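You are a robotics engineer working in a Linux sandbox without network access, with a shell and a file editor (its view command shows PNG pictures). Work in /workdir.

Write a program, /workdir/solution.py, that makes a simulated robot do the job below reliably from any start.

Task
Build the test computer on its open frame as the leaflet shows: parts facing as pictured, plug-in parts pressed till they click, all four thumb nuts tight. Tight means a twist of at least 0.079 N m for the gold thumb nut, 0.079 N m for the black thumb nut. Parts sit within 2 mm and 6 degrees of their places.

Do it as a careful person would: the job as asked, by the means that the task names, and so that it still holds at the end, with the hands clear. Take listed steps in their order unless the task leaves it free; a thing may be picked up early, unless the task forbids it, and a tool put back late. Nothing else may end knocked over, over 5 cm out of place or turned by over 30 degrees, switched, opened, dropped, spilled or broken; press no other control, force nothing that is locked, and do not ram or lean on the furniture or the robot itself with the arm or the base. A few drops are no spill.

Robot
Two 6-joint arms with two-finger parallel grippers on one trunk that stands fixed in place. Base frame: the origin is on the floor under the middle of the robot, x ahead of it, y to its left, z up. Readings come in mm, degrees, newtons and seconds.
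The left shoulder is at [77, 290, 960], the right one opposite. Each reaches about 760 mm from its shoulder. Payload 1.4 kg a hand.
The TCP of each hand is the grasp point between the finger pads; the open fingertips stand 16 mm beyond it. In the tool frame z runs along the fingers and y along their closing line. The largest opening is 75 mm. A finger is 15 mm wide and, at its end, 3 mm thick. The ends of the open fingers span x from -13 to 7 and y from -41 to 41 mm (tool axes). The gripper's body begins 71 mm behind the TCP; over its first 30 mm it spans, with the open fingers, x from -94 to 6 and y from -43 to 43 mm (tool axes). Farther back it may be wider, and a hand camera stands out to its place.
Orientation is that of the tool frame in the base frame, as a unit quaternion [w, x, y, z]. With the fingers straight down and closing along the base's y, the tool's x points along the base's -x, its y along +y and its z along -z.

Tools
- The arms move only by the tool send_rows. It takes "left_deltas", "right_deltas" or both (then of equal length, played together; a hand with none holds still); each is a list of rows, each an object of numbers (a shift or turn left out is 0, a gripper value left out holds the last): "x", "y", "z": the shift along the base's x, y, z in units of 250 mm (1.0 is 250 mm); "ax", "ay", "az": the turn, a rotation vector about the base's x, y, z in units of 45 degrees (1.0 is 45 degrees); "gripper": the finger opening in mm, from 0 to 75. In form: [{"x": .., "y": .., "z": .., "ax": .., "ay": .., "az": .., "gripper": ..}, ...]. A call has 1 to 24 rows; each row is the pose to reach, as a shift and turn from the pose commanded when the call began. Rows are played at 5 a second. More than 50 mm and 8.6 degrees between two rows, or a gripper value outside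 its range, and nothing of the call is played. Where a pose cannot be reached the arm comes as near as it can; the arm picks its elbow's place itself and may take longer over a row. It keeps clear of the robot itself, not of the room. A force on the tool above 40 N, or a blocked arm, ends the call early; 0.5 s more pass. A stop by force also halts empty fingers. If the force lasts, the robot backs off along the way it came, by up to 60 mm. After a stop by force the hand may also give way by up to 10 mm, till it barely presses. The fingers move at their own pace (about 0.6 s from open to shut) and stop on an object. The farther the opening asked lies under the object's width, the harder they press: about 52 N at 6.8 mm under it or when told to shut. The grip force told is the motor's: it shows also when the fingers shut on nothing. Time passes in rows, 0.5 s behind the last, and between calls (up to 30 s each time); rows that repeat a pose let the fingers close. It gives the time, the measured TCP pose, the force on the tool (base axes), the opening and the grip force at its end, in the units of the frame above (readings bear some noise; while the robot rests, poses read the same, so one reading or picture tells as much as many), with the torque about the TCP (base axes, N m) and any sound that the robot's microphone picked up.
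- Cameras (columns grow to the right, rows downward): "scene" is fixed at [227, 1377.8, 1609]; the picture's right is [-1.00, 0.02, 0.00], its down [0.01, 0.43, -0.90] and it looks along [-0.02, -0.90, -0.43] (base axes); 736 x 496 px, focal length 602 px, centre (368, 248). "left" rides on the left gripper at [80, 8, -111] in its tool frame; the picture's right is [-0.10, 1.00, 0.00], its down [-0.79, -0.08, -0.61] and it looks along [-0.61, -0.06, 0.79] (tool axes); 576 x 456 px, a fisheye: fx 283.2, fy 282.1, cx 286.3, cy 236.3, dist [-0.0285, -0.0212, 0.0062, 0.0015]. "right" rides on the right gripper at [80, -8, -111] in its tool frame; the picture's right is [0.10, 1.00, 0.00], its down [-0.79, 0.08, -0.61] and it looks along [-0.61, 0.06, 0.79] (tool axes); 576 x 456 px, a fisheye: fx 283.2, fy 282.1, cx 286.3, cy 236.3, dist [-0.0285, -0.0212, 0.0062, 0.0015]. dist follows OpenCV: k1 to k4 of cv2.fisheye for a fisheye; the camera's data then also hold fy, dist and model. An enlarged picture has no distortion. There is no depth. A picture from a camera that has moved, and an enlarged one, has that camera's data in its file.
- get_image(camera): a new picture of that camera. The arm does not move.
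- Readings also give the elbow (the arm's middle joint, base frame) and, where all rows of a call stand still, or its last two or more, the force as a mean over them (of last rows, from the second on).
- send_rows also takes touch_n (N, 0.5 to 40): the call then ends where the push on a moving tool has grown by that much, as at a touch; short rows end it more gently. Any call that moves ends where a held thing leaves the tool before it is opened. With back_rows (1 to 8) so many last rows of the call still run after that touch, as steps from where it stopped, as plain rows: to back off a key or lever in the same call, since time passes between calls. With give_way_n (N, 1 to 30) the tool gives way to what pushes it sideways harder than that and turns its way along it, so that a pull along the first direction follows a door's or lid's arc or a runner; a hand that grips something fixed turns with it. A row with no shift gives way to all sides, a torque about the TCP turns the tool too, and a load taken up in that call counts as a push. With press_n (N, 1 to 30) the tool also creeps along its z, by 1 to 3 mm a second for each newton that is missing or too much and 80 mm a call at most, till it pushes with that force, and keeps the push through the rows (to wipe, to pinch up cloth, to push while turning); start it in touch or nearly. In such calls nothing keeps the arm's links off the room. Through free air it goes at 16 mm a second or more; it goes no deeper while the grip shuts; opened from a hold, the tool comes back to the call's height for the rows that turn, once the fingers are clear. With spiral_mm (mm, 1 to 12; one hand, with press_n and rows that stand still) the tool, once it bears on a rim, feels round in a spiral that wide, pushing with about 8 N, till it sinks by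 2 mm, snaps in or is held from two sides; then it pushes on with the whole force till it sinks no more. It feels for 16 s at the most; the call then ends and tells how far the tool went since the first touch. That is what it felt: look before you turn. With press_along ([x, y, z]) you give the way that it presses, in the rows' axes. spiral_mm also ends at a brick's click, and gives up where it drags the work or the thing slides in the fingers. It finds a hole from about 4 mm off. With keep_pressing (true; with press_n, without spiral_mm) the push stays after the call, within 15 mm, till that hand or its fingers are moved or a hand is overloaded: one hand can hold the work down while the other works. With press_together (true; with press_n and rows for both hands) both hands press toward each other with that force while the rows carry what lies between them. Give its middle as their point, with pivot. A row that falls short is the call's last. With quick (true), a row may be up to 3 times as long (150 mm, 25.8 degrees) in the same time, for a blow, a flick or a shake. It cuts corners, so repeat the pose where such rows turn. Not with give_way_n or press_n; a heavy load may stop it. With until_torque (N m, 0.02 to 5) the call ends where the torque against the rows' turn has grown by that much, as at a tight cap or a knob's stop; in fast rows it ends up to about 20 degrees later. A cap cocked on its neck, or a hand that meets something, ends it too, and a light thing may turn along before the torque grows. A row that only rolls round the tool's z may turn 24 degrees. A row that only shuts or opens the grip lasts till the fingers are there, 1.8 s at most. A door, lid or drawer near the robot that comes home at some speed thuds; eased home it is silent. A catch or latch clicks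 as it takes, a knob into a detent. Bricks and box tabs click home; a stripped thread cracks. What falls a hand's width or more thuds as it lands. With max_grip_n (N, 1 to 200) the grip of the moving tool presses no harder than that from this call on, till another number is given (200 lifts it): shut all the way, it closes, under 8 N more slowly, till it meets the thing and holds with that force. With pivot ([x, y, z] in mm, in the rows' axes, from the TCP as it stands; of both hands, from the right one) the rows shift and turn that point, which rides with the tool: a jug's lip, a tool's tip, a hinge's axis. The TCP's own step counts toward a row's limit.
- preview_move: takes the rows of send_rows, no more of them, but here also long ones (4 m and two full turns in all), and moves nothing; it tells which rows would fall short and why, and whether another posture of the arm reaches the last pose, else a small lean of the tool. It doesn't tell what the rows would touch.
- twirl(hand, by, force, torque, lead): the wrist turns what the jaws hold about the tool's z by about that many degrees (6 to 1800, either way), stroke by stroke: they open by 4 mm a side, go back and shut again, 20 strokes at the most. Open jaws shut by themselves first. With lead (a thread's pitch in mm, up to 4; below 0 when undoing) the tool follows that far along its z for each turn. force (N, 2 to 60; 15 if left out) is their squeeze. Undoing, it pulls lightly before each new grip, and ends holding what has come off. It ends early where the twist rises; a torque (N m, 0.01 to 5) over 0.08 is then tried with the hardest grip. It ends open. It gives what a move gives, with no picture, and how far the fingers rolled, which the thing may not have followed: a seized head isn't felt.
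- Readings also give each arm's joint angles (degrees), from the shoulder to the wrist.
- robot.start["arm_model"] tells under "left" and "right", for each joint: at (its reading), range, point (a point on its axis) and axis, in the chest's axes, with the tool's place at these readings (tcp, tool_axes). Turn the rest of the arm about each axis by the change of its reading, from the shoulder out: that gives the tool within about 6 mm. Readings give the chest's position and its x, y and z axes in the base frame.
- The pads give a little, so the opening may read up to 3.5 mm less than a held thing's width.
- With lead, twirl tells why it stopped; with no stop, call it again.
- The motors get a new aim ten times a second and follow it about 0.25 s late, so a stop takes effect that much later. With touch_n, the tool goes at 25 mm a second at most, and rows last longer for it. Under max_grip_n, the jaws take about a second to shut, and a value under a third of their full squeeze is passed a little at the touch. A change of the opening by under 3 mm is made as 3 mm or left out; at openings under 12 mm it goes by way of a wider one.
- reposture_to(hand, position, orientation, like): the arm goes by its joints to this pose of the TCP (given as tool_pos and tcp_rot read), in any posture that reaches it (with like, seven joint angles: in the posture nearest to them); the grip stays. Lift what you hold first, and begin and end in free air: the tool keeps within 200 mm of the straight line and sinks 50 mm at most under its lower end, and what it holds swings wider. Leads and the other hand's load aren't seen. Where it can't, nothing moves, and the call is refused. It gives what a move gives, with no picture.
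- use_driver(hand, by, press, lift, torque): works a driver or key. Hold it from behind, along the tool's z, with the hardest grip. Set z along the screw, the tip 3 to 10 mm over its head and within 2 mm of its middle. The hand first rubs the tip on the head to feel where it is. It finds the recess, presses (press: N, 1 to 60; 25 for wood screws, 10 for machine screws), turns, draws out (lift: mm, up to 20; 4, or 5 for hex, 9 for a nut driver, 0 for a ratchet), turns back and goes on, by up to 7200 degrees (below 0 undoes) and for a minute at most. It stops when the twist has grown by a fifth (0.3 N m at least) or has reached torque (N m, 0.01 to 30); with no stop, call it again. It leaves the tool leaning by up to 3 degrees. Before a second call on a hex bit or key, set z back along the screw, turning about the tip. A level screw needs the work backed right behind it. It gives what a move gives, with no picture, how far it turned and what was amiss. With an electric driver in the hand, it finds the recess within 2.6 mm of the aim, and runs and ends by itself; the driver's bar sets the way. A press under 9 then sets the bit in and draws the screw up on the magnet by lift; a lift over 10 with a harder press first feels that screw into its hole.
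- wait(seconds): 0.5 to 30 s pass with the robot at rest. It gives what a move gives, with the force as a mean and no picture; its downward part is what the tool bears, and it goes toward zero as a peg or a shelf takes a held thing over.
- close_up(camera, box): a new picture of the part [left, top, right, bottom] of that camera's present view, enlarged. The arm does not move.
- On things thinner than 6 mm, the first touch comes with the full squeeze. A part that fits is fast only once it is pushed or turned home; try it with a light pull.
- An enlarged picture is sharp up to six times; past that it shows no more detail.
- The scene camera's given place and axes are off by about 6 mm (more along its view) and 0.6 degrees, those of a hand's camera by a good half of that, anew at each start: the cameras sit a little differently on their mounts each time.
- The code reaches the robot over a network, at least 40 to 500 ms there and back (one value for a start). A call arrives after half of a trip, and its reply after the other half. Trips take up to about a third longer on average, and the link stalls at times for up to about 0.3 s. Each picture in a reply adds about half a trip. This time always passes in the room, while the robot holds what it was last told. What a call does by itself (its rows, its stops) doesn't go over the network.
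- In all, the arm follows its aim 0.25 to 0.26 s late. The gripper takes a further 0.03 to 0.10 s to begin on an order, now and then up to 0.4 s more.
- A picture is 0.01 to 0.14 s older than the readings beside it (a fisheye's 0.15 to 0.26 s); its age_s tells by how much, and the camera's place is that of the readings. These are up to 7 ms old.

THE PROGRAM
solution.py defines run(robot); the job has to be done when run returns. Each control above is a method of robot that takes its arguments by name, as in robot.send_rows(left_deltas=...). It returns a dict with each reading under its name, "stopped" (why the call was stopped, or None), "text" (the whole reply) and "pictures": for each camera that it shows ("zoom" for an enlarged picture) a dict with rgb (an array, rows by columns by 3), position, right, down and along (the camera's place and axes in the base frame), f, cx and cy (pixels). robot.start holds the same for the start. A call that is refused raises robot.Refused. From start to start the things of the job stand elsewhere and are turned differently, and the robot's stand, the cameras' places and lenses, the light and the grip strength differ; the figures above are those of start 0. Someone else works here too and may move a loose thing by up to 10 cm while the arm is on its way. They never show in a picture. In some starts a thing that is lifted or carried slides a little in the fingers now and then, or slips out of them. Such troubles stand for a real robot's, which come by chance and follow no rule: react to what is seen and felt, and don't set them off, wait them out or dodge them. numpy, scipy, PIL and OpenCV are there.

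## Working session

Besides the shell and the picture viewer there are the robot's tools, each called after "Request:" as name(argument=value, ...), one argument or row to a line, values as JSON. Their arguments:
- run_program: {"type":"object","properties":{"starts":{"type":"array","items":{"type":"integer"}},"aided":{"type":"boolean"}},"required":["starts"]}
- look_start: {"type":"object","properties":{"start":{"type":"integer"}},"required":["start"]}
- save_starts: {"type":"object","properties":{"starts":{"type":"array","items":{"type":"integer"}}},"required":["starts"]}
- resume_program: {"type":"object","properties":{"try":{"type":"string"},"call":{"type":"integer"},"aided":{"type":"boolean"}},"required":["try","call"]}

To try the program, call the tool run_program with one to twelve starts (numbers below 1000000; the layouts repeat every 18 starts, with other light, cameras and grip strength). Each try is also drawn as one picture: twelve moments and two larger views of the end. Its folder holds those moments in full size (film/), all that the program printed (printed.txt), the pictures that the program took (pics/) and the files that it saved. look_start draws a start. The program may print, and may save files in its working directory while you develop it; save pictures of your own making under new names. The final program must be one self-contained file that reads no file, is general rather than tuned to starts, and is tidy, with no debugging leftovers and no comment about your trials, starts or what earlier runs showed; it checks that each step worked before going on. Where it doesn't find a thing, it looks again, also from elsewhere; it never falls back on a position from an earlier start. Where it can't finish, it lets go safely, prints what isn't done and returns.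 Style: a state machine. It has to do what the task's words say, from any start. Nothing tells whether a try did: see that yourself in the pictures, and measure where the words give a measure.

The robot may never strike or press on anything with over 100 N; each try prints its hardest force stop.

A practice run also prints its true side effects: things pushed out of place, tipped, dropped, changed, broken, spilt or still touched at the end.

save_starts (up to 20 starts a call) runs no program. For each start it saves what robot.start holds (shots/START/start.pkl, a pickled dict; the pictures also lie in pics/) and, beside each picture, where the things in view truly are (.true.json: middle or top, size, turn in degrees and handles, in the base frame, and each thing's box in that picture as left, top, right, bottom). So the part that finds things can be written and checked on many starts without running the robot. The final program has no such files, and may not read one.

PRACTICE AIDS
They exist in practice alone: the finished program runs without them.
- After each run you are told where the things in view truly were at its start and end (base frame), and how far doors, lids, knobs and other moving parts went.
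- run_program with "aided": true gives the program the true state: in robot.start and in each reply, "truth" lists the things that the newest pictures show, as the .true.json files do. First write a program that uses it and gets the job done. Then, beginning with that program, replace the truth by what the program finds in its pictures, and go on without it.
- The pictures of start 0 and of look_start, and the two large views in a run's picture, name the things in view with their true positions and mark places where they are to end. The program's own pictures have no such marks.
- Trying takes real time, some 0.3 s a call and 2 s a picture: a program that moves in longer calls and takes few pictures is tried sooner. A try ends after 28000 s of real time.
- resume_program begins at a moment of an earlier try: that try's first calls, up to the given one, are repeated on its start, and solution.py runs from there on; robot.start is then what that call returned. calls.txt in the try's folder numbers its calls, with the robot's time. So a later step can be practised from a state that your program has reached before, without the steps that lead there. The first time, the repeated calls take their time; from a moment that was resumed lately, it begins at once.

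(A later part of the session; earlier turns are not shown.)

```bash
cd /workdir && cat src/h_plan.py
```

```text
# ------------------------------------------------------------------ clearance

def sheet(corners, step):
    """Points spread over a quadrilateral."""
    a, b, c, d = np.array(corners, float)
    rows = np.linspace(0, 1, math.ceil(max(norm(d - a), norm(c - b)) / step) + 1)
    ends = [(a + share * (d - a), b + share * (c - b)) for share in rows]
    return np.vstack([np.linspace(first, last, math.ceil(norm(last - first) / step) + 1) for first, last in ends])


def skin(solid, step):
    """Points spread over the sides of a solid."""
    under, over = np.split(solid.corners, 2)
    sides = [(under[k - 1], under[k], over[k], over[k - 1]) for k in range(len(under))]
    points = np.vstack([sheet(side, step) for side in sides + ([under, over] if len(under) == 4 else [])])
    return points[spaced(points, range(len(points)), step / 2, len(points))]


class Glove:
    """Points on a shut hand, with the way each moves as it opens and the extra margin that it needs."""

    def __init__(self):
        groups = []
        for side in (1, -1):
            for k, (first, second) in enumerate(zip(FINGER_LEVELS, FINGER_LEVELS[1:])):
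                for face in (2, 3):
                    corners = [(x, side * ring[face], ring[0]) for ring, xs in ((first, (first[1], 6.6)), (second, (6.6, second[1])))
                               for x in xs]
                    groups.append((sheet(corners, 5.0 + 5 * k), side, k * (face - 2)))
            groups.append((sheet([(x, side * 25, z) for x, z in ((-94, -52), (7, -52), (7, -66), (-94, -66))], 14), side, 2))
        groups += [(skin(solid, 20.0), 0, 3) for solid in hand_body()]
        self.points = np.vstack([points for points, _, _ in groups])
        self.sides = np.concatenate([np.full(len(points), side) for points, side, _ in groups])
        self.extras = np.concatenate([np.full(len(points), extra) for points, _, extra in groups])
        self.few = np.unique(np.r_[ConvexHull(self.points + np.outer(self.sides, (0, 15, 0))).vertices])

    def at(self, tools, openings, chosen=slice(None)):
        spread = np.multiply.outer(np.asarray(openings) / 2, self.sides[chosen])
        return placed(tools, self.points[chosen]) + spread[..., None] * tools[..., None, :3, 1]


GLOVE = Glove()


class Relief:
    """The heights of a scene on a millimetre grid, widened by growing margins."""

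    CORNER, SIZE = np.array([150, -750]), np.array([850, 1500])
    WIDER, HIGHER = (1, 3, 5, 8, 12, 17), np.array([0.6, 1.0, 1.2, 4.0, 8.0, 12.0])
    GAPS = np.array([2.7, 4.7, 6.7])

    def __init__(self, things, base=None):
        self.plain = np.full(self.SIZE, BENCH_TOP - 200, np.float32) if base is None else base.plain.copy()
        for shape, frame in things:
            for solid in shape.solids:
                self.stamp(solid, frame)

    def maps(self):
        maps, heights = [], self.plain
        for step in range(1, self.WIDER[-1] + 1):
            heights = cv2.dilate(heights, cv2.getStructuringElement(cv2.MORPH_RECT if step % 2 else cv2.MORPH_CROSS, (3, 3)))
            if step in self.WIDER:
                maps.append(heights + np.float32(self.HIGHER[len(maps)]))
        return np.stack(maps)

    def stamp(self, solid, frame):
        corners = apply(frame, solid.corners)[:, :2] - self.CORNER
        low, high = (np.clip(limit, 0, self.SIZE).astype(int) for limit in (corners.min(0), corners.max(0) + 2))
        normals = solid.normals @ frame[:3, :3].T
        offsets = solid.offsets + normals @ frame[:3, 3] + 0.5 * np.hypot(normals[:, 0], normals[:, 1])
        x, y = (np.arange(a, b) + corner for a, b, corner in zip(low, high, self.CORNER))
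        rise = np.where(np.abs(normals[:, 2]) < 1e-5, 1e-5, normals[:, 2])
        bounds = (offsets - np.multiply.outer(x, normals[:, 0])[:, None] - np.multiply.outer(y, normals[:, 1])) / rise
        top, bottom = bounds[..., rise > 0].min(-1), bounds[..., rise < 0].max(-1)
        patch = self.plain[low[0]:high[0], low[1]:high[1]]
        np.maximum(patch, np.where(top >= bottom, top, -np.inf), out=patch)

    def cells(self, points):
        return tuple(np.moveaxis(np.clip(np.rint(points[..., :2] - self.CORNER), 0, self.SIZE - 1).astype(int), -1, 0))

    def heights(self, points):
        return self.plain[self.cells(points)]

    def clear(self, points, margins):
        return (points[..., 2] >= self.maps[(np.minimum(margins, len(self.WIDER) - 1), *self.cells(points))]).all(-1)

    def room(self, tools, widths):
        """For each hand pose, the widest of the finger gaps that is clear from above; -1 for none."""
        room, left = np.full(len(tools), -1), np.arange(len(tools))
        for grade, finger_gap in enumerate(self.GAPS):
            for chosen in (GLOVE.few, slice(None)):
                fits = [self.clear(GLOVE.at(tools[part], np.minimum(widths[part] + 2 * finger_gap, 75), chosen),
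                                   GLOVE.extras[chosen] + grade) for part in np.array_split(left, len(left) // 2000 + 1)]
                left = left[np.concatenate(fits)]
            room[left] = grade
        return room


# --------------------------------------------------------------------- grasps

class Grasps:
    """Tool poses in a thing's own frame, with the widths that the fingers meet and a cost for each."""

    def __init__(self, frames, widths, costs):
        self.frames, self.widths, self.costs = np.array(frames), np.array(widths, float), np.array(costs, float)

    def some(self, chosen):
        return Grasps(self.frames[chosen], self.widths[chosen], self.costs[chosen])


def grasps_at(pinch, kind):
    """Frame, width and cost of the ways to put the pads on two faces."""
    face = np.array([np.cross(UP, pinch.across), UP])
    half = pinch.size / 2
    pad = np.array([(x, z) for z in np.arange(0.5, 27, 1.0) for x in np.arange(6.1, -5.9 - 0.87 * z, -1.0)])
    anchors = [np.zeros(2)] + [sign * half * axis * 0.7 for axis in np.eye(2)[half > 26] for sign in (1, -1)]
    for anchor, angle in itertools.product(anchors, np.radians(np.arange(0, 360, 15))):
        way = np.array([math.sin(angle), -math.cos(angle)])
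        behind = (half + np.sign(way) * anchor) / (np.abs(way) + 1e-9)
        entry = int(behind[1] <= behind[0])
        for bite, flip in itertools.product(pinch.bites, (1, -1)):
            axes = np.c_[np.cross(flip * pinch.across, way @ face), flip * pinch.across, way @ face]
            tip = anchor + way * ((bite - 6.3 * abs(way[1 - entry])) / abs(way[entry]) - behind[entry])
            touching = tip + np.outer(pad[:, 0], face @ axes[:, 0]) - np.outer(pad[:, 1], way)
            touching = touching[(np.abs(touching) <= half).all(1)]
            if bite < pinch.size[entry] + 3 and len(touching) >= 30:
                arm = norm(face @ (kind.centre - pinch.middle) - touching.mean(0))
                cost = (36 + 0.12 * arm * min(kind.weight, 4.0) + 0.25 * arm) / math.sqrt(min(len(touching), 300)) - 2.0
                yield pose(pinch.middle + (tip - TIP * way) @ face, axes), pinch.width, cost


@functools.lru_cache(maxsize=None)
def grasps_of(kind):
    """The grasps that the hand can slip over the thing along its fingers."""
    grasps = Grasps(*zip(*(grasp for pinch in kind.pinches for grasp in grasps_at(pinch, kind))))
    good = np.ones(len(grasps.frames), bool)
    for back in (0, 12, 26, 45):
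        points = GLOVE.at(grasps.frames @ pose((0, 0, -back)), grasps.widths + 2 * Relief.GAPS[0])
        near = ((points > kind.shape.low - 8) & (points < kind.shape.high + 8)).all(-1) & good[:, None]
        owner, spot = np.nonzero(near)
        for part in np.array_split(np.arange(len(owner)), len(owner) // 5000 + 1):
            touch = kind.shape.distance(points[owner[part], spot[part]]) < 0.4 + 2.0 * GLOVE.extras[spot[part]]
            good[owner[part][touch]] = False
    return grasps.some(good)


def hands_apart(first, second):
    """Whether two hands keep clear of each other, for all pairs out of two sets of grasps."""
    grid, corner, step = hand_field()
    result = np.zeros((len(first.frames), len(second.frames)), bool)
    points = GLOVE.at(second.frames, second.widths + 14, slice(None, None, 3))
    for k, (frame, width) in enumerate(zip(first.frames, first.widths)):
        local = apply(inverse(frame), points)
        local[..., 1] = np.abs(local[..., 1]) - (width / 2 + 7) * (local[..., 2] > -66)
        cells = np.clip(np.rint((local - corner) / step), 0, np.array(grid.shape) - 1).astype(int)
        result[k] = (grid[tuple(np.moveaxis(cells, -1, 0))] > 7.0 + 3.0 * GLOVE.extras[::3]).all(1)
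    return result


@functools.lru_cache(maxsize=None)
def hand_field():
    """Distances from a shut hand on a grid."""
    corner, step = np.array([-140.0, -60.0, -240.0]), 4.0
    cells = np.stack(np.meshgrid(np.arange(72), np.arange(40), np.arange(76), indexing="ij"), -1)
    shape = hand_shape(0.0)
    return np.array([shape.distance(corner + step * layer.reshape(-1, 3)) for layer in cells]).reshape(72, 40, 76), corner, step


# ---------------------------------------------------------------------- routes

SHALLOWER = np.array([0.0, 1.5, 3.0])


class Move:
    """What to do next with a thing: the arm, its grasp, the thing's pose and the opening to come or go with."""

    def __init__(self, action, arm, grasp, width, place, opening, cost):
        self.action, self.arm, self.grasp, self.width = action, arm, grasp, width
        self.place, self.opening, self.cost = place, opening, cost


class Planner:
    """Finds the cheapest way to bring a thing to a goal, regrasping it on the bench or in the air where needed."""

    REGRASP, HANDOVER = 12.0, 10.0

    def __init__(self, scene):
        self.scene, self.arms = scene, scene.arms

    def bare(self):
        return Relief([(self.scene.bench.shape, self.scene.bench.pose)])

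    def relief(self, *without, extra=()):
        things = [(thing.shape, thing.pose) for thing in self.scene.placed() if thing.hand is None and thing not in without]
        return Relief([*things, *extra], self.bare)

    def reach_costs(self, arm, tools):
        """How awkward tool poses are for an arm; infinite where it can't take them."""
        q = arm.calibration.roughly(tools)
        room = leeway(q)
        wrist = tools[..., :3, 3] - tools[..., :3, :3] @ WRIST_TO_TCP
        camera = placed(tools, np.array([[95.0, 0.0, -120.0]]))[..., 0, :]
        good = (room > 1.0) & (np.minimum(wrist[..., 0], camera[..., 0]) > 170)
        return np.where(good, 16.0 / (np.maximum(room, 0) + 2.0) + (np.maximum(60.0 - q[..., 2], 0) / 14) ** 2, np.inf)

    def standing_costs(self, grasps, places, relief, upright=1.0, care=1.0):
        """Cost and finger room for each place, arm and grasp, for a thing that is taken or left from above."""
        tools = places[:, None] @ grasps.frames
        costs = np.full((len(places), 2, len(grasps.frames)), np.inf)
        where = np.nonzero(tools[..., 2, 2] < -0.4)
        tools = tools[where]
        above = tools.copy()
        above[:, 2, 3] += 25.0
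        reach = np.array([np.where(arm.calibration.leeway(above) > -2, self.reach_costs(arm, tools), np.inf) for arm in self.arms])
        room = np.full(len(tools), -1)
        useful = np.isfinite(reach).any(0)
        room[useful] = relief.room(tools[useful], grasps.widths[where[1]][useful])
        tilt = np.degrees(np.arccos(-np.maximum(tools[:, 2, 2], -1)))
        costs[where[0], :, where[1]] = (care * reach + np.array([2.5, 0.8, 0.0, np.inf])[room] + upright * (tilt / 35) ** 2).T
        rooms = np.zeros((len(places), len(grasps.frames)), int)
        rooms[where] = room
        return costs, rooms

    def free_spots(self, relief, radius, count, banned=None):
        """Bare places on the mat and the trays with room for a thing, near the arms and spread out."""
        heights = relief.plain if banned is None else np.maximum(relief.plain, banned.plain)
        space = sum(cv2.distanceTransform((np.abs(heights - floor) < 1.0).astype(np.uint8), cv2.DIST_L2, 5)[::10, ::10]
                    for floor in (BENCH_TOP, BENCH_TOP + 4.0))
        inland = cv2.distanceTransform((relief.plain > BENCH_TOP - 1).astype(np.uint8), cv2.DIST_L2, 5)[::10, ::10]
        cells = np.argwhere((space > radius + 12) & (inland > radius + 45))
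        points = np.c_[cells * 10 + Relief.CORNER, heights[::10, ::10][tuple(cells.T)]]
        distance = np.min([np.linalg.norm(points[:, :2] - arm.chain.base[:2], axis=1) for arm in self.arms], axis=0)
        roominess = 3.0 * np.minimum(space - radius, 35) + np.minimum(inland - radius, 90)
        score = 1.5 * np.abs(distance - 380) - roominess[tuple(cells.T)] + 0.15 * np.abs(points[:, 1])
        return points[spaced(points, np.argsort(score), 60.0, count)]

    def bench_places(self, kind, relief, rests, banned=None):
        spots = self.free_spots(relief, 0.8 * kind.shape.radius, 8, banned)
        return np.array([pose(spot, rz(yaw)) @ rest for spot in spots for rest in rests
                         for yaw in range(0, 360 // kind.repeats + 1 if abs(rest[2, 2]) > 0.99 else 360, 45)]).reshape(-1, 4, 4)

    def air_places(self, kind):
        count = 400
        random = np.random.default_rng(1)
        places = np.tile(np.eye(4), (count, 1, 1))
        places[:, :3, :3] = Rotation.random(count, random_state=1).as_matrix()
        middles = random.uniform((370, -50, 935), (470, 50, 965), (count, 3))
        places[:, :3, 3] = middles - places[:, :3, :3] @ kind.shape.middle
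        return places

    def air_costs(self, grasps, places):
        """Cost for each place, arm and grasp of holding a thing in the air with the hand on its own side."""
        tools = places[:, None] @ grasps.frames
        costs = np.full((len(places), 2, len(grasps.frames)), np.inf)
        for k, arm in enumerate(self.arms):
            where = np.nonzero((tools[..., 2, 2] < -0.15) & (arm.chain.mirror * tools[..., 1, 2] < -0.1))
            costs[where[0], k, where[1]] = self.reach_costs(arm, tools[where]) + 1.0 + tools[where][:, 2, 2] + np.where(
                arm.calibration.leeway(tools[where] @ pose((0, 0, -60))) > 3, 0, np.inf)
        return costs

    def plan(self, thing, goal, shunned=()):
        """The next move for a thing on the bench or in a hand, or None."""
        grasps, relief = grasps_of(thing.kind), self.relief()
        if thing.hand is None:
            start, rooms = self.standing_costs(grasps, thing.pose[None], relief)
            start = start[0] + grasps.costs + self.penalties(grasps, shunned)
        else:
            held = [inverse(thing.local) @ pose((0, 0, -back)) for back in SHALLOWER]
            grasps = Grasps([*held, *grasps.frames], [*[thing.width] * len(held), *grasps.widths], [*[np.inf] * len(held), *grasps.costs])
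            start = np.full((2, len(grasps.frames)), np.inf)
            start[self.arms.index(thing.hand), :len(held)] = SHALLOWER ** 2
        if not np.isfinite(start).any():
            return None
        stations = [("deliver", *goal.options(self, thing, grasps))]
        ahead = {"deliver": stations[0][2]}
        if (start + ahead["deliver"].min(0, initial=np.inf)).min() > start.min() + goal.good_enough:
            stations += self.detours(thing, grasps, start, ahead, shunned)
        totals = [ahead[action] + start for action, *_ in stations]
        choice = int(np.argmin([total.min(initial=np.inf) for total in totals]))
        if not np.isfinite(totals[choice]).any():
            return None
        action, places, _, leaving = stations[choice]
        place, side, index = np.unravel_index(totals[choice].argmin(), totals[choice].shape)
        cost, width = totals[choice].min(), grasps.widths[index]
        if thing.hand is None:
            return Move("pick", self.arms[side], grasps.frames[index], width, thing.pose, width + 2 * Relief.GAPS[rooms[0, index]], cost)
        if action == "hand_over":
            index = leaving[place, side, index]
            width = grasps.widths[index]
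            return Move(action, self.arms[1 - side], grasps.frames[index], width, places[place], width + 16, cost)
        return Move(action, self.arms[side], grasps.frames[index], width, places[place], width + 2 * Relief.GAPS[leaving[place, index]], cost)

    def penalties(self, grasps, shunned):
        """Makes grasps dearer that are like ones that have failed."""
        result = np.zeros((2, len(grasps.frames)))
        for arm, frame in shunned:
            near = np.linalg.norm(grasps.frames[:, :3, 3] - frame[:3, 3], axis=1) < 12
            result[self.arms.index(arm)] += 3.0 * (near & (np.einsum("kij,ij->k", grasps.frames[:, :3, :3], frame[:3, :3]) > 2.9))
        return result

    def detours(self, thing, grasps, start, ahead, shunned):
        """Adds the costs to the goal by way of the bench and of the other hand."""
        kind, relief = thing.kind, self.relief(thing)
        taking = grasps.costs + self.penalties(grasps, shunned)
        spots = self.bench_places(kind, relief, kind.rests)
        standing, rooms = self.standing_costs(grasps, spots, relief)
        meetings = self.air_places(kind)
        holding = self.air_costs(grasps, meetings) if kind.shape.radius > 25 else np.zeros((0, 2, len(grasps.frames)))
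        partners = np.zeros(holding.shape, int)
        apart = hands_apart(grasps, grasps) if len(holding) else None
        value = ahead["deliver"].min(0, initial=np.inf)
        for _ in range(4):
            ahead["put_down"] = standing + (standing + taking + value).min((1, 2), keepdims=True) + self.REGRASP
            ahead["hand_over"] = np.full(holding.shape, np.inf)
            for place, side in itertools.product(range(len(holding)), (0, 1)):
                onward = holding[place, 1 - side] + taking[1 - side] + value[1 - side]
                givers, takers = np.flatnonzero(np.isfinite(holding[place, side])), np.flatnonzero(np.isfinite(onward))
                if len(givers) and len(takers):
                    pairs = np.where(apart[np.ix_(givers, takers)], onward[takers], np.inf)
                    ahead["hand_over"][place, side, givers] = holding[place, side, givers] + pairs.min(1) + self.HANDOVER
                    partners[place, side, givers] = takers[pairs.argmin(1)]
            value = np.min([costs.min(0, initial=np.inf) for costs in ahead.values()], axis=0)
            if np.isfinite(start + value).any():
                break
        return [("put_down", spots, standing, rooms), ("hand_over", meetings, holding, partners)]

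    def prod(self, thing):
        """The arm, the tool's pose on a standing part and the opening for pressing on its top."""
        size = np.ptp(thing.shape.corners, axis=0)
        along = np.eye(3)[int(size[1] >= size[0])]
        opening = 0.35 * size[:2].max() if size[:2].max() > 40 else 0.0
        heights = [150 - thing.shape.cast(np.array([x, y, 150.0]), -UP[None])[0][0] for x in (-3, 0, 3) for y in (-3, 0, 3)]
        frames = [pose(UP * max(heights), turn(along * pitch) @ np.c_[np.cross(flip * along, -UP), flip * along, -UP]) @ pose((0, 0, -TIP))
                  for pitch in range(-30, 31, 10) for flip in (1, -1)]
        lifted = Grasps([raised(frame, 5.0) for frame in frames], [opening] * len(frames), np.zeros(len(frames)))
        costs = self.standing_costs(lifted, thing.pose[None], self.relief(), 4.0)[0][0]
        if not np.isfinite(costs).any():
            raise Trouble(f"the top of the {thing.name} is out of reach")
        side, index = np.unravel_index(costs.argmin(), costs.shape)
        return self.arms[side], frames[index], opening

    # ---- drawing the frame nearer

    def berth(self):
        """Where the frame is handiest: between the trays, near the bench's edge, toward the left arm."""
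        bench, frame = self.scene.bench.pose, self.scene.computer.pose
        reach = np.abs((self.scene.computer.kind.shape.corners @ (bench[:3, :3].T @ frame[:3, :3]).T)).max(0)
        x = max(BENCH_X[0] + reach[0] + 6.0, apply(inverse(bench), (430, 0, 0))[0])
        right, left = RACK_AT[1] + 120 + reach[1], -104 - reach[1]
        return pose(apply(bench, (x, max(left - 18.0, (left + right) / 2), 0)), frame[:3, :3])

    def lane(self, berth, margin):
        """A block over the ground that the frame covers on its way."""
        corners = np.vstack([apply(frame, self.scene.computer.kind.shape.corners) for frame in (self.scene.computer.pose, berth)])
        corners = np.vstack([corners[:, :2] + margin * rz(angle)[:2, 0] for angle in range(0, 360, 45)])
        return Shape([prism(corners[ConvexHull(corners).vertices], (BENCH_TOP - 10, BENCH_TOP + 200), None, sharp=False)])

    def towed(self, frame, stud, shift):
        """The poses of the frame while it trails behind a stud that is drawn along."""
        frames = []
        for _ in range(6):
            point = apply(frame, (*stud, 0))
            arm = point - frame[:3, 3]
            frame = shifted(turned_about(frame, point, rz(math.degrees(np.cross(arm, shift / 6)[2] / (arm @ arm + 90.0 ** 2)))), shift / 6)
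            frames.append(frame)
        return np.array(frames)

    def pull(self, berth):
        """The pull at a stud that brings the frame nearest to its berth, or None."""
        computer, relief = self.scene.computer, self.relief(self.scene.computer)
        rim = sheet([(-103, -123, 0), (103, -123, 0), (103, 123, 0), (-103, 123, 0)], 4.0)
        feet = oblong((-94, 94), (-112, 112), 0)
        grasps = grasps_of(computer.kind)
        standing, _ = self.standing_costs(grasps, computer.pose[None], self.relief())

        def distance(frame):
            return np.dot(gap(frame, berth), (1.0, 1.3))

        pulls = []
        for stud, length, angle in itertools.product(STUDS, (20, 35, 50, 65), range(0, 360, 15)):
            shift = length * rz(angle)[:, 0]
            frames = self.towed(computer.pose, stud, shift)
            if (distance(frames[-1]) < distance(computer.pose) - 12 and relief.heights(placed(frames[1:], rim)).max() < BENCH_TOP + 1
                    and relief.heights(placed(frames, feet)).min() > BENCH_TOP - 1):
                own = np.linalg.norm(grasps.frames[:, :2, 3] - stud, axis=1) < 40
                ends = np.array([shifted(tool, shift) for tool in computer.pose @ grasps.frames])
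                costs = standing[0] + grasps.costs + [np.where(own, self.reach_costs(arm, ends), np.inf) for arm in self.arms]
                side, k = np.unravel_index(costs.argmin(), costs.shape)
                move = Move("draw", self.arms[side], grasps.frames[k], grasps.widths[k], frames[-1], 22.0, distance(frames[-1]) + costs.min())
                move.shift = shift
                pulls.append(move)
        return min((move for move in pulls if np.isfinite(move.cost)), key=lambda move: move.cost, default=None)

    # ---- ways through the air

    def lifted(self, arm, q, height):
        """Joint positions on the way straight up to a height, as far as the joints allow."""
        tool = arm.calibration.tool(Posture(q, np.zeros(6)))
        return [q] if height < tool[2, 3] + 2 else [q, *arm.line(tool, raised(tool, height - tool[2, 3]))]

    def passes(self, arm, first, last, relief):
        """Whether the hand and its load get from one posture to another with room to spare."""
        count = math.ceil(np.abs(last - first).max() / 1.5) + 1
        tools = np.array([arm.calibration.tool(Posture(q, np.zeros(6))) for q in np.linspace(first, last, count + 1)])
        points = GLOVE.at(tools, np.full(len(tools), arm.opening))
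        if arm.load is not None:
            points = np.concatenate([points, placed(tools @ arm.load.local, arm.load.kind.skin)], axis=1)
        if not relief.clear(points, np.full(points.shape[1], 5)).all():
            return False
        other = self.arms[arm is self.arms[0]]
        obstacles = [(hand_shape(75.0), other.tool)] + ([(other.load.shape, other.load.pose)] if other.load else [])
        for shape, frame in obstacles:
            local = apply(inverse(frame), points[:, ::2].reshape(-1, 3))
            local = local[np.linalg.norm(local - shape.middle, axis=1) < shape.radius + 12]
            if len(local) and shape.distance(local).min() < 6.0:
                return False
        return True

    def way(self, arm, q):
        """Joint positions that lead to q: up, across and down."""
        relief = self.relief()
        for height in BENCH_TOP + np.arange(40, 330, 35):
            rise, fall = self.lifted(arm, arm.goal, height), self.lifted(arm, q, height)
            for between in ([], [arm.resting]):
                stops = [rise[-1], *between, fall[-1]]
                if (not between or height > BENCH_TOP + 220) and all(self.passes(arm, a, b, relief) for a, b in zip(stops, stops[1:])):
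                    return rise[1:] + between + fall[::-1]
        raise Trouble(f"no free way for the {arm.side} arm")
```

```bash
cd /workdir && cat src/g_sight.py src/e_world.py
```

```text
# --------------------------------------------------------------------- scene

def in_holder(name, height=5.0, axes=None):
    return pose(np.add(RACK_AT, (*HOLDERS[name][:2], height)), axes)


STORED = [("mainboard", pose((0, 0, 21.6)), (1.5, 1.5, 0.3, 0.3, 0.3, 1.0)),
          ("processor", pose((-150, 60, 16)), (4, 4, 0.3, 0.5, 0.5, 7)),
          ("contact frame", pose((-150, -35, 16)), (8, 5, 1.5, 1, 8, 3)),
          ("memory", in_holder("near memory", 4, ry(3.4)), (0.5, 0.5, 0.5, 0.4, 3, 0.4)),
          ("memory", in_holder("far memory", 4, ry(-3.4)), (0.5, 0.5, 0.5, 0.4, 3, 0.4)),
          ("power module", in_holder("power", 4), (0.5, 0.5, 0.5, 2, 0.5, 0.7)),
          ("drive", in_holder("drive", 4), (0.5, 1.0, 0.5, 2, 0.5, 0.7)),
          ("card", in_holder("card", 4), (0.5, 1.0, 0.5, 3, 0.5, 0.5)),
          ("cooler", in_holder("cooler", 4), (1, 1, 0.5, 1, 1, 1)),
          ("fan", in_holder("fan", 44), (1, 1, 0.5, 1, 2, 1))]
LANDMARKS = (("mainboard",), ("memory", "power module", "drive", "card"))
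LOOSE = ["frame", "heat sink", "gold nut", "gold nut", "button", "black nut", "black nut"]
LYING, TILTED = np.array([1.0, 1.0, 0.3, 0.5, 0.5, 1.0]), np.array([1.0, 1.0, 4.0, 8.0, 8.0, 1.0])


def across_sight(view, point):
    return np.linalg.svd((point - view.eye[:3, 3])[None])[2][1:]


class Scene:
    """The bench and all that is on it, kept up to date from the hands' pictures."""

    def __init__(self, robot):
        self.belief = Belief()
        self.arms = [Arm(robot, side, self.belief) for side in ("left", "right")]
        common = np.zeros((6, len(self.belief.covariance)))
        for arm in self.arms:
            common[:, arm.calibration.slot][:, Calibration.STAND] = lever(pose((500, 0, BENCH_TOP)), arm.chain.base).T
        self.belief.covariance += common.T @ variances((40, 40, 8, 0.7, 0.7, 2.5)) @ common
        self.kinds = catalogue()
        self.mat = mat_model()
        self.bench = Thing("bench", Kind(joined([(self.mat, pose()), *trays()]), MAT, 0.0), self.belief)
        stocks = [[(self.kinds[name].shape, stored) for name, stored, _ in STORED if name in names] for names in LANDMARKS]
        self.landmarks = [Thing("tray", Kind(joined([tray, *stock]), TRAY, 0.0), self.belief) for tray, stock in zip(trays(), stocks)]
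        self.fingers = Thing("fingers", Kind(hand_shape(75.0), FINGER, 0.0), self.belief)
        self.things = [Thing(name, self.kinds[name], self.belief) for name in [entry[0] for entry in STORED] + LOOSE]
        self.computer = self.named("frame")[0]

    def named(self, name):
        return [thing for thing in self.things if thing.name == name]

    def placed(self):
        return [thing for thing in self.things if thing.local is not None]

    def is_loose(self, thing):
        """Whether a thing is out of the places in the trays."""
        return not any(name == thing.name and norm((self.bench.pose @ stored - thing.pose)[:3, 3]) < 25 for name, stored, _ in STORED)

    def scenery(self, *without):
        """Shapes and poses of all that a camera may see."""
        hands = [(hand_shape(round(arm.opening, 1)), arm.tool) for arm in self.arms if self.fingers not in without]
        if any(thing in self.landmarks for thing in without):
            return [(self.mat, self.bench.pose), *hands]
        return [(thing.shape, thing.pose) for thing in [self.bench, *self.placed()]
                if thing.local is not None and thing not in without] + hands

    # ---- measuring

    def match(self, arm, view, thing):
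        """Fits a thing to a picture, as widely as the doubt about it asks."""
        view.eye = arm.eye
        middle, radius = thing.middle, min(thing.shape.radius, 150.0)
        rows = thing.rows(middle) - arm.calibration.eye_rows(arm.posture, middle)
        sight = middle - view.eye[:3, 3]
        noise = variances([0.08] * 3 + [math.degrees(0.08 / radius)] * 3)
        noise[:3, :3] += np.outer(sight, sight) * (0.14 / radius + 1.0 / radius ** 2) ** 2
        match = Match([view], thing.shape, thing.pose, self.belief.doubt(rows) + noise, self.scenery(thing)).solve()
        match.rows, match.colours = rows, match.colouring()
        match.quality = math.sqrt(match.support * match.colours) * (match.count >= 8)
        return match

    def adopt(self, match):
        self.belief.learn(match.rows, match.prior, match.twist, match.covariance)

    def measure(self, arm, view, thing, least=0.42):
        match = self.match(arm, view, thing)
        good = match.quality >= least and match.surprise < 7.0
        trace("measure", thing.name, match, good, view, self)
        if good:
            self.adopt(match)
            view.eye, thing.seen = arm.eye, True
        return good

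    def exposure(self, view, thing, frame=None):
        """The share of a thing that is in a picture and not hidden."""
        points = apply(thing.pose if frame is None else frame, thing.shape.edges.mean(1)[::len(thing.shape.edges) // 60 + 1])
        reach = np.linalg.norm(points - view.eye[:3, 3], axis=1)
        depth = cast(self.scenery(thing), view.eye[:3, 3], unit(points - view.eye[:3, 3]))[0]
        return np.mean(view.shows(view.project(points)) & (depth > reach - 5))

    def zoom(self, arm, points, margin=10.0):
        """An enlarged picture of some points and their surroundings."""
        lens = arm.lens
        lens.eye = arm.eye
        pixels = lens.project(np.asarray(points))
        low, high = pixels.min(0), pixels.max(0)
        least = max(48.0 * (lens.rays((low + high) / 2) @ lens.eye[:3, 2]) ** 2, 16.0)
        half = min(max((high - low).max() / 2 + margin / lens.grain(np.mean(points, axis=0)), least), 200.0)
        middle = np.clip((low + high) / 2, half + 1, lens.size - half - 1)
        return self.picture(arm, [*(middle - half), *(middle + half)])

    def picture(self, arm, box=None):
        """A new picture, with its exposure and tint set by what is known to be in it."""
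        view = arm.picture(box)
        if arm.oriented:
            pixels = np.stack(np.meshgrid(*(np.linspace(4, size - 5, 24) for size in view.size)), -1).reshape(-1, 2)
            _, colour, normal, _ = cast(self.scenery(), view.eye[:3, 3], view.rays(pixels))
            expected, seen = shaded(colour, normal), sample(view.blurred(1.5), pixels)
            good = ~np.isnan(expected[:, 0]) & (likeness(seen, expected) > 0.25) & view.shows(pixels)
            if good.sum() > 40:
                view.rgb, view.blurs = view.rgb * np.float32(np.median((expected[good] + 5) / (seen[good] + 5), axis=0)), {}
        return view

    def look_at(self, arm, thing, least=0.45):
        """Measures a thing in an enlarged picture."""
        doubt = self.belief.doubt(thing.rows(thing.middle) - arm.calibration.eye_rows(arm.posture, thing.middle))
        margin = 8.0 + min(1.5 * math.sqrt(np.trace(doubt[:3, :3])), 30.0)
        return self.measure(arm, self.zoom(arm, apply(thing.pose, thing.shape.corners), margin), thing, least)

    # ---- getting to know the cameras and the bench

    def calibrate(self, arm):
        """Learns from the fingers how the camera sits, and from the mat how it tints."""
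        view = arm.picture()
        pixels = np.stack(np.meshgrid(*(np.arange(0, size, 4) for size in view.size)), -1).reshape(-1, 2)
        colours = sample(view.rgb, pixels[view.rays(pixels)[:, 2] < -0.5])
        mat = colours[likeness(colours, np.array(MAT, float)) > 0.5]
        if len(mat) > 200:
            arm.gain = arm.gain * MAT / np.median(mat, axis=0)
        self.fingers.shape = hand_shape(round(arm.opening, 1))
        self.fingers.put(pose(), np.zeros((6, 6)), arm)
        tips = [(x, y * (arm.opening / 2 + 10), z) for x, z in ((7, TIP), (-30, -20)) for y in (-1, 1)]
        return self.measure(arm, self.zoom(arm, apply(arm.tool, tips)), self.fingers, 0.3)

    def orient(self, arm):
        """Finds the trays in an arm's first pictures, with the help of the parts stored on them."""
        view = arm.picture()
        if self.bench.local is None:
            arm.oriented = any(self.try_bench(arm, view, pixel) for pixel in self.spots(view, self.kinds["mainboard"], None))
            for thing, (_, stored, spread) in zip(self.things, STORED if arm.oriented else ()):
                thing.put(self.bench.pose @ stored, variances(spread))
            return
        for tray in sorted(self.landmarks, key=lambda tray: view.grain(tray.middle)):
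            view.eye = arm.eye
            if self.exposure(view, tray) > 0.75 and view.grain(tray.middle) < 1.7:
                arm.oriented |= self.look_at(arm, tray, 0.55)

    def try_bench(self, arm, view, pixel):
        """Takes a green patch for the mainboard on its tray, and sees whether that fits."""
        stored, before = STORED[0][1], self.belief.covariance.copy()
        point = view.on_level(pixel, BENCH_TOP + stored[2, 3])
        for thing in (self.bench, *self.landmarks):
            thing.put(pose(point - stored[:3, 3]), np.zeros((6, 6)))
        self.belief.tie(across_sight(view, point) @ arm.calibration.eye_rows(arm.posture, point)[:3], np.eye(2) * 20.0 ** 2)
        if not self.look_at(arm, self.landmarks[0], 0.58):
            self.bench.local, self.belief.covariance = None, before
            return False
        offset = arm.calibration.values[:3] * (1, 1, 0)
        for thing in (self.bench, *self.landmarks):
            thing.local = shifted(thing.local, -offset)
        for each in self.arms:
            each.calibration.values[:3] -= offset
        return True

    # ---- finding things

    def ground(self, view):
        """For a grid of pixels: the colours expected, and where nothing new can be made out."""
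        grid = np.stack(np.meshgrid(*(np.arange(0, size, 2) for size in view.size)), -1)
        x, y, _ = np.moveaxis(apply(inverse(self.bench.pose), view.on_level(grid, BENCH_TOP + 20)), -1, 0)
        inside = (x > BENCH_X[0] - 60) & (x < 330) & (y > BENCH_Y[0]) & (y < BENCH_Y[1] + 30) & view.shows(grid)
        expected = np.full((*inside.shape, 3), np.nan)
        _, colour, normal, _ = cast(self.scenery(), view.eye[:3, 3], view.rays(grid[inside]))
        expected[inside] = shaded(colour, normal)
        return expected

    def spots(self, view, kind, expected):
        """Pixels where a patch of the kind's colour shows that nothing known accounts for."""
        seen = view.blurred(0.7)[::2, ::2]
        like = likeness(seen, kind.mark)
        if expected is not None and kind.shape.radius < 20:
            like = np.maximum(like, likeness(seen, 0.75 * kind.mark + 0.25 * expected))
        mask = like > 0.4
        if expected is not None:
            known = np.isnan(expected[..., 0]) | (likeness(np.nan_to_num(expected), kind.mark) > 0.4)
            mask &= (like > likeness(seen, expected)) & ~known
        size = 1 + 2 * (kind.shape.radius > 40)
        mask = cv2.morphologyEx(mask.astype(np.uint8), cv2.MORPH_OPEN, np.ones((2, 2) if size == 1 else (size, size)))
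        mask = cv2.morphologyEx(mask, cv2.MORPH_CLOSE, np.ones((size, size)))
        _, _, stats, centres = cv2.connectedComponentsWithStats(mask)
        found = []
        for cells, pixel in zip(stats[1:, cv2.CC_STAT_AREA], 2 * centres[1:]):
            area = cells * (2 * view.grain(view.on_level(pixel, BENCH_TOP + 10))) ** 2
            if 0.1 * kind.patch < area < 6 * kind.shape.radius ** 2 and view.rays(pixel)[2] < -0.25:
                found.append((abs(math.log(area / kind.patch)), pixel))
        return [pixel for _, pixel in sorted(found, key=lambda entry: entry[0])[:4]]

    def support(self, point):
        """Height of what lies under a point."""
        fixed = [(thing.shape, thing.pose) for thing in (self.bench, self.computer) if thing.local is not None]
        offsets = np.array([(0, 0, 0), (4, 0, 0), (-4, 0, 0), (0, 4, 0), (0, -4, 0)])
        drops = [cast(fixed, np.r_[point[:2], BENCH_TOP + 300] + offset, -UP[None])[0][0] for offset in offsets]
        return BENCH_TOP + 300 - min(np.median(drops), 300.0)

    def guesses(self, view, thing, ray):
        """Rated resting poses that put the thing's coloured patch on a ray, best first."""
        kind, origin, others = thing.kind, view.eye[:3, 3], self.scenery(thing)
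        random = np.random.default_rng(0)
        jitter = random.normal(size=(48, 6)) * (*[0.1 * kind.shape.radius + 0.5] * 2, 0, 0, 0, 8)
        rated = []
        for rank, rest in enumerate(kind.rests):
            height = apply(rest, kind.mark_at)[2]
            floor = self.support(origin + ray * (BENCH_TOP + height - origin[2]) / ray[2])
            point = origin + ray * (floor + height - origin[2]) / ray[2]
            for yaw in range(0, 360 // kind.repeats if abs(rest[2, 2]) > 0.99 else 360, 30):
                frame = pose(axes=rz(yaw)) @ rest
                frame = shifted(frame, point - apply(frame, kind.mark_at))
                frames = twisted(frame, apply(frame, kind.shape.middle), jitter)
                scores = Pattern(view, kind.shape, frame, others).rate(frames)
                rated.append((scores.max() * (1.0 if rank == 0 else 0.96), frames[scores.argmax()]))
        return sorted(rated, key=lambda entry: -entry[0])

    def try_pose(self, arm, view, thing, frame, spread):
        """Fits a thing from a guess that was read off this picture. Gives the fit and the belief that goes with it."""
        before = self.belief.covariance.copy()
        thing.put(frame, variances(spread * (80, 80, 1, 1, 1, 10)))
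        rows = thing.rows(thing.middle) - arm.calibration.eye_rows(arm.posture, thing.middle)
        self.belief.tie(across_sight(view, thing.middle) @ rows[:3], np.eye(2) * (0.06 * thing.shape.radius + 0.6) ** 2)
        match = self.match(arm, view, thing)
        match.belief, self.belief.covariance, thing.local = self.belief.covariance, before, None
        return match

    def identify(self, arm, view, thing, pixel):
        """Looks whether a coloured patch is the thing, and how it lies."""
        ray = view.rays(pixel)
        guesses = self.guesses(view, thing, ray)
        if guesses[0][0] < 0.25:
            return False
        if thing.shape.radius < 90 * view.grain(guesses[0][1][:3, 3]):
            view = self.zoom(arm, apply(guesses[0][1], thing.shape.corners), 0.5 * thing.shape.radius)
            guesses = self.guesses(view, thing, ray)
            if guesses[0][0] < 0.35:
                return False
        spread = TILTED if 30 < thing.shape.radius < 120 else LYING
        best = max((self.try_pose(arm, view, thing, frame, spread) for _, frame in guesses[:5]),
                   key=lambda match: match.quality + 0.03 * (lean(match.frame) < 30))
        good = best.quality >= (0.56 if thing.shape.radius < 20 else 0.52) and self.exposure(view, thing, best.frame) > 0.65
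        trace("identify", thing.name, best, good, view, self)
        if good:
            self.belief.covariance, thing.local, thing.hand, thing.seen = best.belief, best.guess, None, True
            self.adopt(best)
        return good

    def plainly_shown(self, view, thing):
        return view.grain(thing.middle) < 0.25 + 0.1 * min(thing.shape.radius, 14.0) and self.exposure(view, thing) > 0.7

    def looks_right(self, view, thing):
        """Whether the colours in a wide picture are much as the thing should make them."""
        jitter = np.random.default_rng(0).normal(size=(60, 6)) * (2.5, 2.5, 0.5, 0, 0, 1)
        pattern = Pattern(view, thing.shape, thing.pose, self.scenery(thing))
        return pattern.rate(twisted(thing.pose, thing.middle, jitter)).max() > 0.42

    def scan(self, arm):
        """Takes a wide picture, checks what is known against it and looks in it for what is missing."""
        view = self.picture(arm)
        things = sorted(self.things, key=lambda thing: -thing.shape.radius)
        for thing in things:
            if thing.local is not None and thing.hand is None and self.plainly_shown(view, thing):
                if not (thing.seen and self.looks_right(view, thing)):
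                    self.belief.loosen(thing, variances((1.5, 1.5, 0.1, 0.3, 0.3, 3.0)) * thing.seen)
                    if not self.look_at(arm, thing, 0.52):
                        thing.forget()
                    view.eye = arm.eye
        expected = None
        for thing in things:
            if thing.local is None:
                expected = self.ground(view) if expected is None else expected
                if any(self.identify(arm, view, thing, pixel) for pixel in self.spots(view, thing.kind, expected)):
                    expected, view.eye = None, arm.eye


# ------------------------------------------------------- what is known, and how well

class Belief:
    """A Kalman filter over the arms' calibration and the poses of all things."""

    def __init__(self):
        self.covariance = np.zeros((0, 0))
        self.members = []

    def enrol(self, member, covariance):
        size = len(self.covariance)
        member.slot = slice(size, size + len(covariance))
        self.covariance = np.pad(self.covariance, (0, len(covariance)))
        self.members.append(member)
        self.reset(member, covariance)

    def reset(self, member, covariance):
        self.covariance[member.slot] = self.covariance[:, member.slot] = 0.0
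        self.covariance[member.slot, member.slot] = covariance

    def loosen(self, member, covariance):
        self.covariance[member.slot, member.slot] += covariance

    def rows(self, member, block):
        result = np.zeros((len(block), len(self.covariance)))
        result[:, member.slot] = block
        return result

    def doubt(self, rows):
        return rows @ self.covariance @ rows.T

    def learn(self, rows, prior, value, posterior):
        """Takes in what has been learnt of a quantity: its prior covariance, its value and its new covariance."""
        gain = np.linalg.solve(prior, rows @ self.covariance).T
        change = gain @ value
        for member in self.members:
            member.correct(change[member.slot])
        self.covariance -= gain @ (prior - posterior) @ gain.T
        self.covariance = (self.covariance + self.covariance.T) / 2

    def tie(self, rows, covariance):
        """Takes in that a quantity is as expected, to within a covariance."""
        prior = self.doubt(rows) + covariance
        self.learn(rows, prior, np.zeros(len(rows)), np.zeros_like(prior))


class Posture:
    """Joint readings and the direction in which each joint moved last."""

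    def __init__(self, q, trend):
        self.q, self.trend = np.array(q, float), np.array(trend, float)


class Calibration:
    """Where a hand and its camera truly are for given joint readings."""

    STAND, JOINTS, DRIFT, MOUNT = slice(0, 6), slice(6, 36), slice(30, 36), slice(36, 42)
    WANDER = np.array([0.07, 0.1, 0.12, 0.25, 0.2, 0.2])
    SPREAD = np.concatenate([(1.0, 1.0, 2.0, 0.15, 0.15, 0.15), (0.5, 0.8, 1.5, 3.0, 1.8, 2.0),
                             (0.2, 0.4, 0.3, 0.6, 1.2, 0.3), (0.01, 0.6, 1.0, 3.0, 5.0, 12.0),
                             (0.08, 0.05, 0.03, 0.05, 0.06, 0.05), WANDER, (3.0, 3.0, 3.5, 0.35, 0.35, 0.5)])
    USUAL = np.array([0.0, 30.0, 80.0, 50.0, 90.0, 0.0])

    def __init__(self, chain, mount, belief):
        self.chain, self.mount, self.belief = chain, mount, belief
        self.values = np.zeros(len(self.SPREAD))
        belief.enrol(self, np.diag(self.SPREAD ** 2))

    def correct(self, change):
        self.values = self.values + change

    def terms(self, posture):
        """Each joint's error is made of an offset, a scale error, sag, backlash and a slow drift."""
        points, hinges, tool = self.chain.links(posture.q)
        weight = (np.cross(UP, apply(tool, (-35.0, 0.0, -95.0)) - points) * hinges).sum(1) / 300
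        return np.hstack([np.eye(6), np.diag((posture.q - self.USUAL) / 50), np.diag(weight),
                          np.diag(posture.trend), np.eye(6)])

    def stand(self):
        return twisted(np.eye(4), self.chain.base, self.values[self.STAND])

    def errors(self, posture):
        return self.terms(posture) @ self.values[self.JOINTS]

    def tool(self, posture):
        return self.stand() @ self.chain.tool(posture.q + self.errors(posture))

    def eye(self, posture):
        return self.tool(posture) @ twisted(self.mount, self.mount[:3, 3], self.values[self.MOUNT])

    def tool_rows(self, posture, point):
        """How the hand's twist about a point depends on the filter's state."""
        points, hinges, _ = self.chain.links(posture.q + self.errors(posture))
        points, hinges = apply(self.stand(), points), hinges @ self.stand()[:3, :3].T
        block = np.zeros((6, len(self.values)))
        block[:, self.STAND] = lever(pose(points[0]), point)
        block[:, self.JOINTS] = np.vstack([np.radians(np.cross(hinges, point - points)).T, hinges.T]) @ self.terms(posture)
        return self.belief.rows(self, block)

    def eye_rows(self, posture, point):
        rows = self.tool_rows(posture, point)
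        rows[:, self.slot][:, self.MOUNT] = lever(pose(self.eye(posture)[:3, 3], self.tool(posture)[:3, :3]), point)
        return rows

    def wander(self, distance):
        """Lets the drift forget itself over a distance (degrees) that the joints have moved."""
        keep = math.exp(-distance / 60.0)
        index = np.arange(self.slot.start, self.slot.stop)[self.DRIFT]
        covariance = self.belief.covariance
        covariance[index] *= keep
        covariance[:, index] *= keep
        covariance[index, index] += (1 - keep ** 2) * self.WANDER ** 2
        self.values[self.DRIFT] *= keep

    def exact(self, tool, trend=np.zeros(6)):
        """Joint readings at which the hand truly has a pose."""
        true = q = self.chain.joints(inverse(self.stand()) @ tool)
        for _ in range(3):
            q = true - self.errors(Posture(q, trend))
        return q

    def roughly(self, tools):
        """Joint readings, to about a degree, for many true poses."""
        true = self.chain.joints(inverse(self.stand()) @ tools)
        offsets, scales = self.values[self.JOINTS].reshape(5, 6)[:2]
        q = true - offsets - scales * (true - self.USUAL) / 50
        q[..., 2] = np.minimum(q[..., 2], 19.0 + 4.0 * (true[..., 2] - 14.5))
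        return q

    def leeway(self, tools):
        return leeway(self.roughly(tools))


class Thing:
    """A thing on the bench or in a hand. Its pose is kept in the world, or in the tool frame while it is held."""

    def __init__(self, name, kind, belief):
        self.name, self.kind, self.shape, self.belief = name, kind, kind.shape, belief
        self.local, self.hand, self.width, self.seen, self.last = None, None, 0.0, False, None
        belief.enrol(self, np.zeros((6, 6)))

    @property
    def pose(self):
        return self.local if self.hand is None else self.hand.tool @ self.local

    @property
    def middle(self):
        return apply(self.pose, self.shape.middle)

    def put(self, local, covariance, hand=None):
        self.local, self.hand = local, hand
        self.belief.reset(self, covariance)

    def forget(self):
        self.last, self.local, self.hand, self.seen = self.middle, None, None, False

    def correct(self, change):
        if self.local is not None:
            self.local = twisted(self.local, apply(self.local, self.shape.middle), change)

    def rows(self, point):
        """How the thing's twist about a point depends on the filter's state."""
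        if self.hand is None:
            return self.belief.rows(self, lever(pose(self.middle), point))
        own = self.belief.rows(self, lever(pose(self.middle, self.hand.tool[:3, :3]), point))
        return own + self.hand.calibration.tool_rows(self.hand.posture, point)
```

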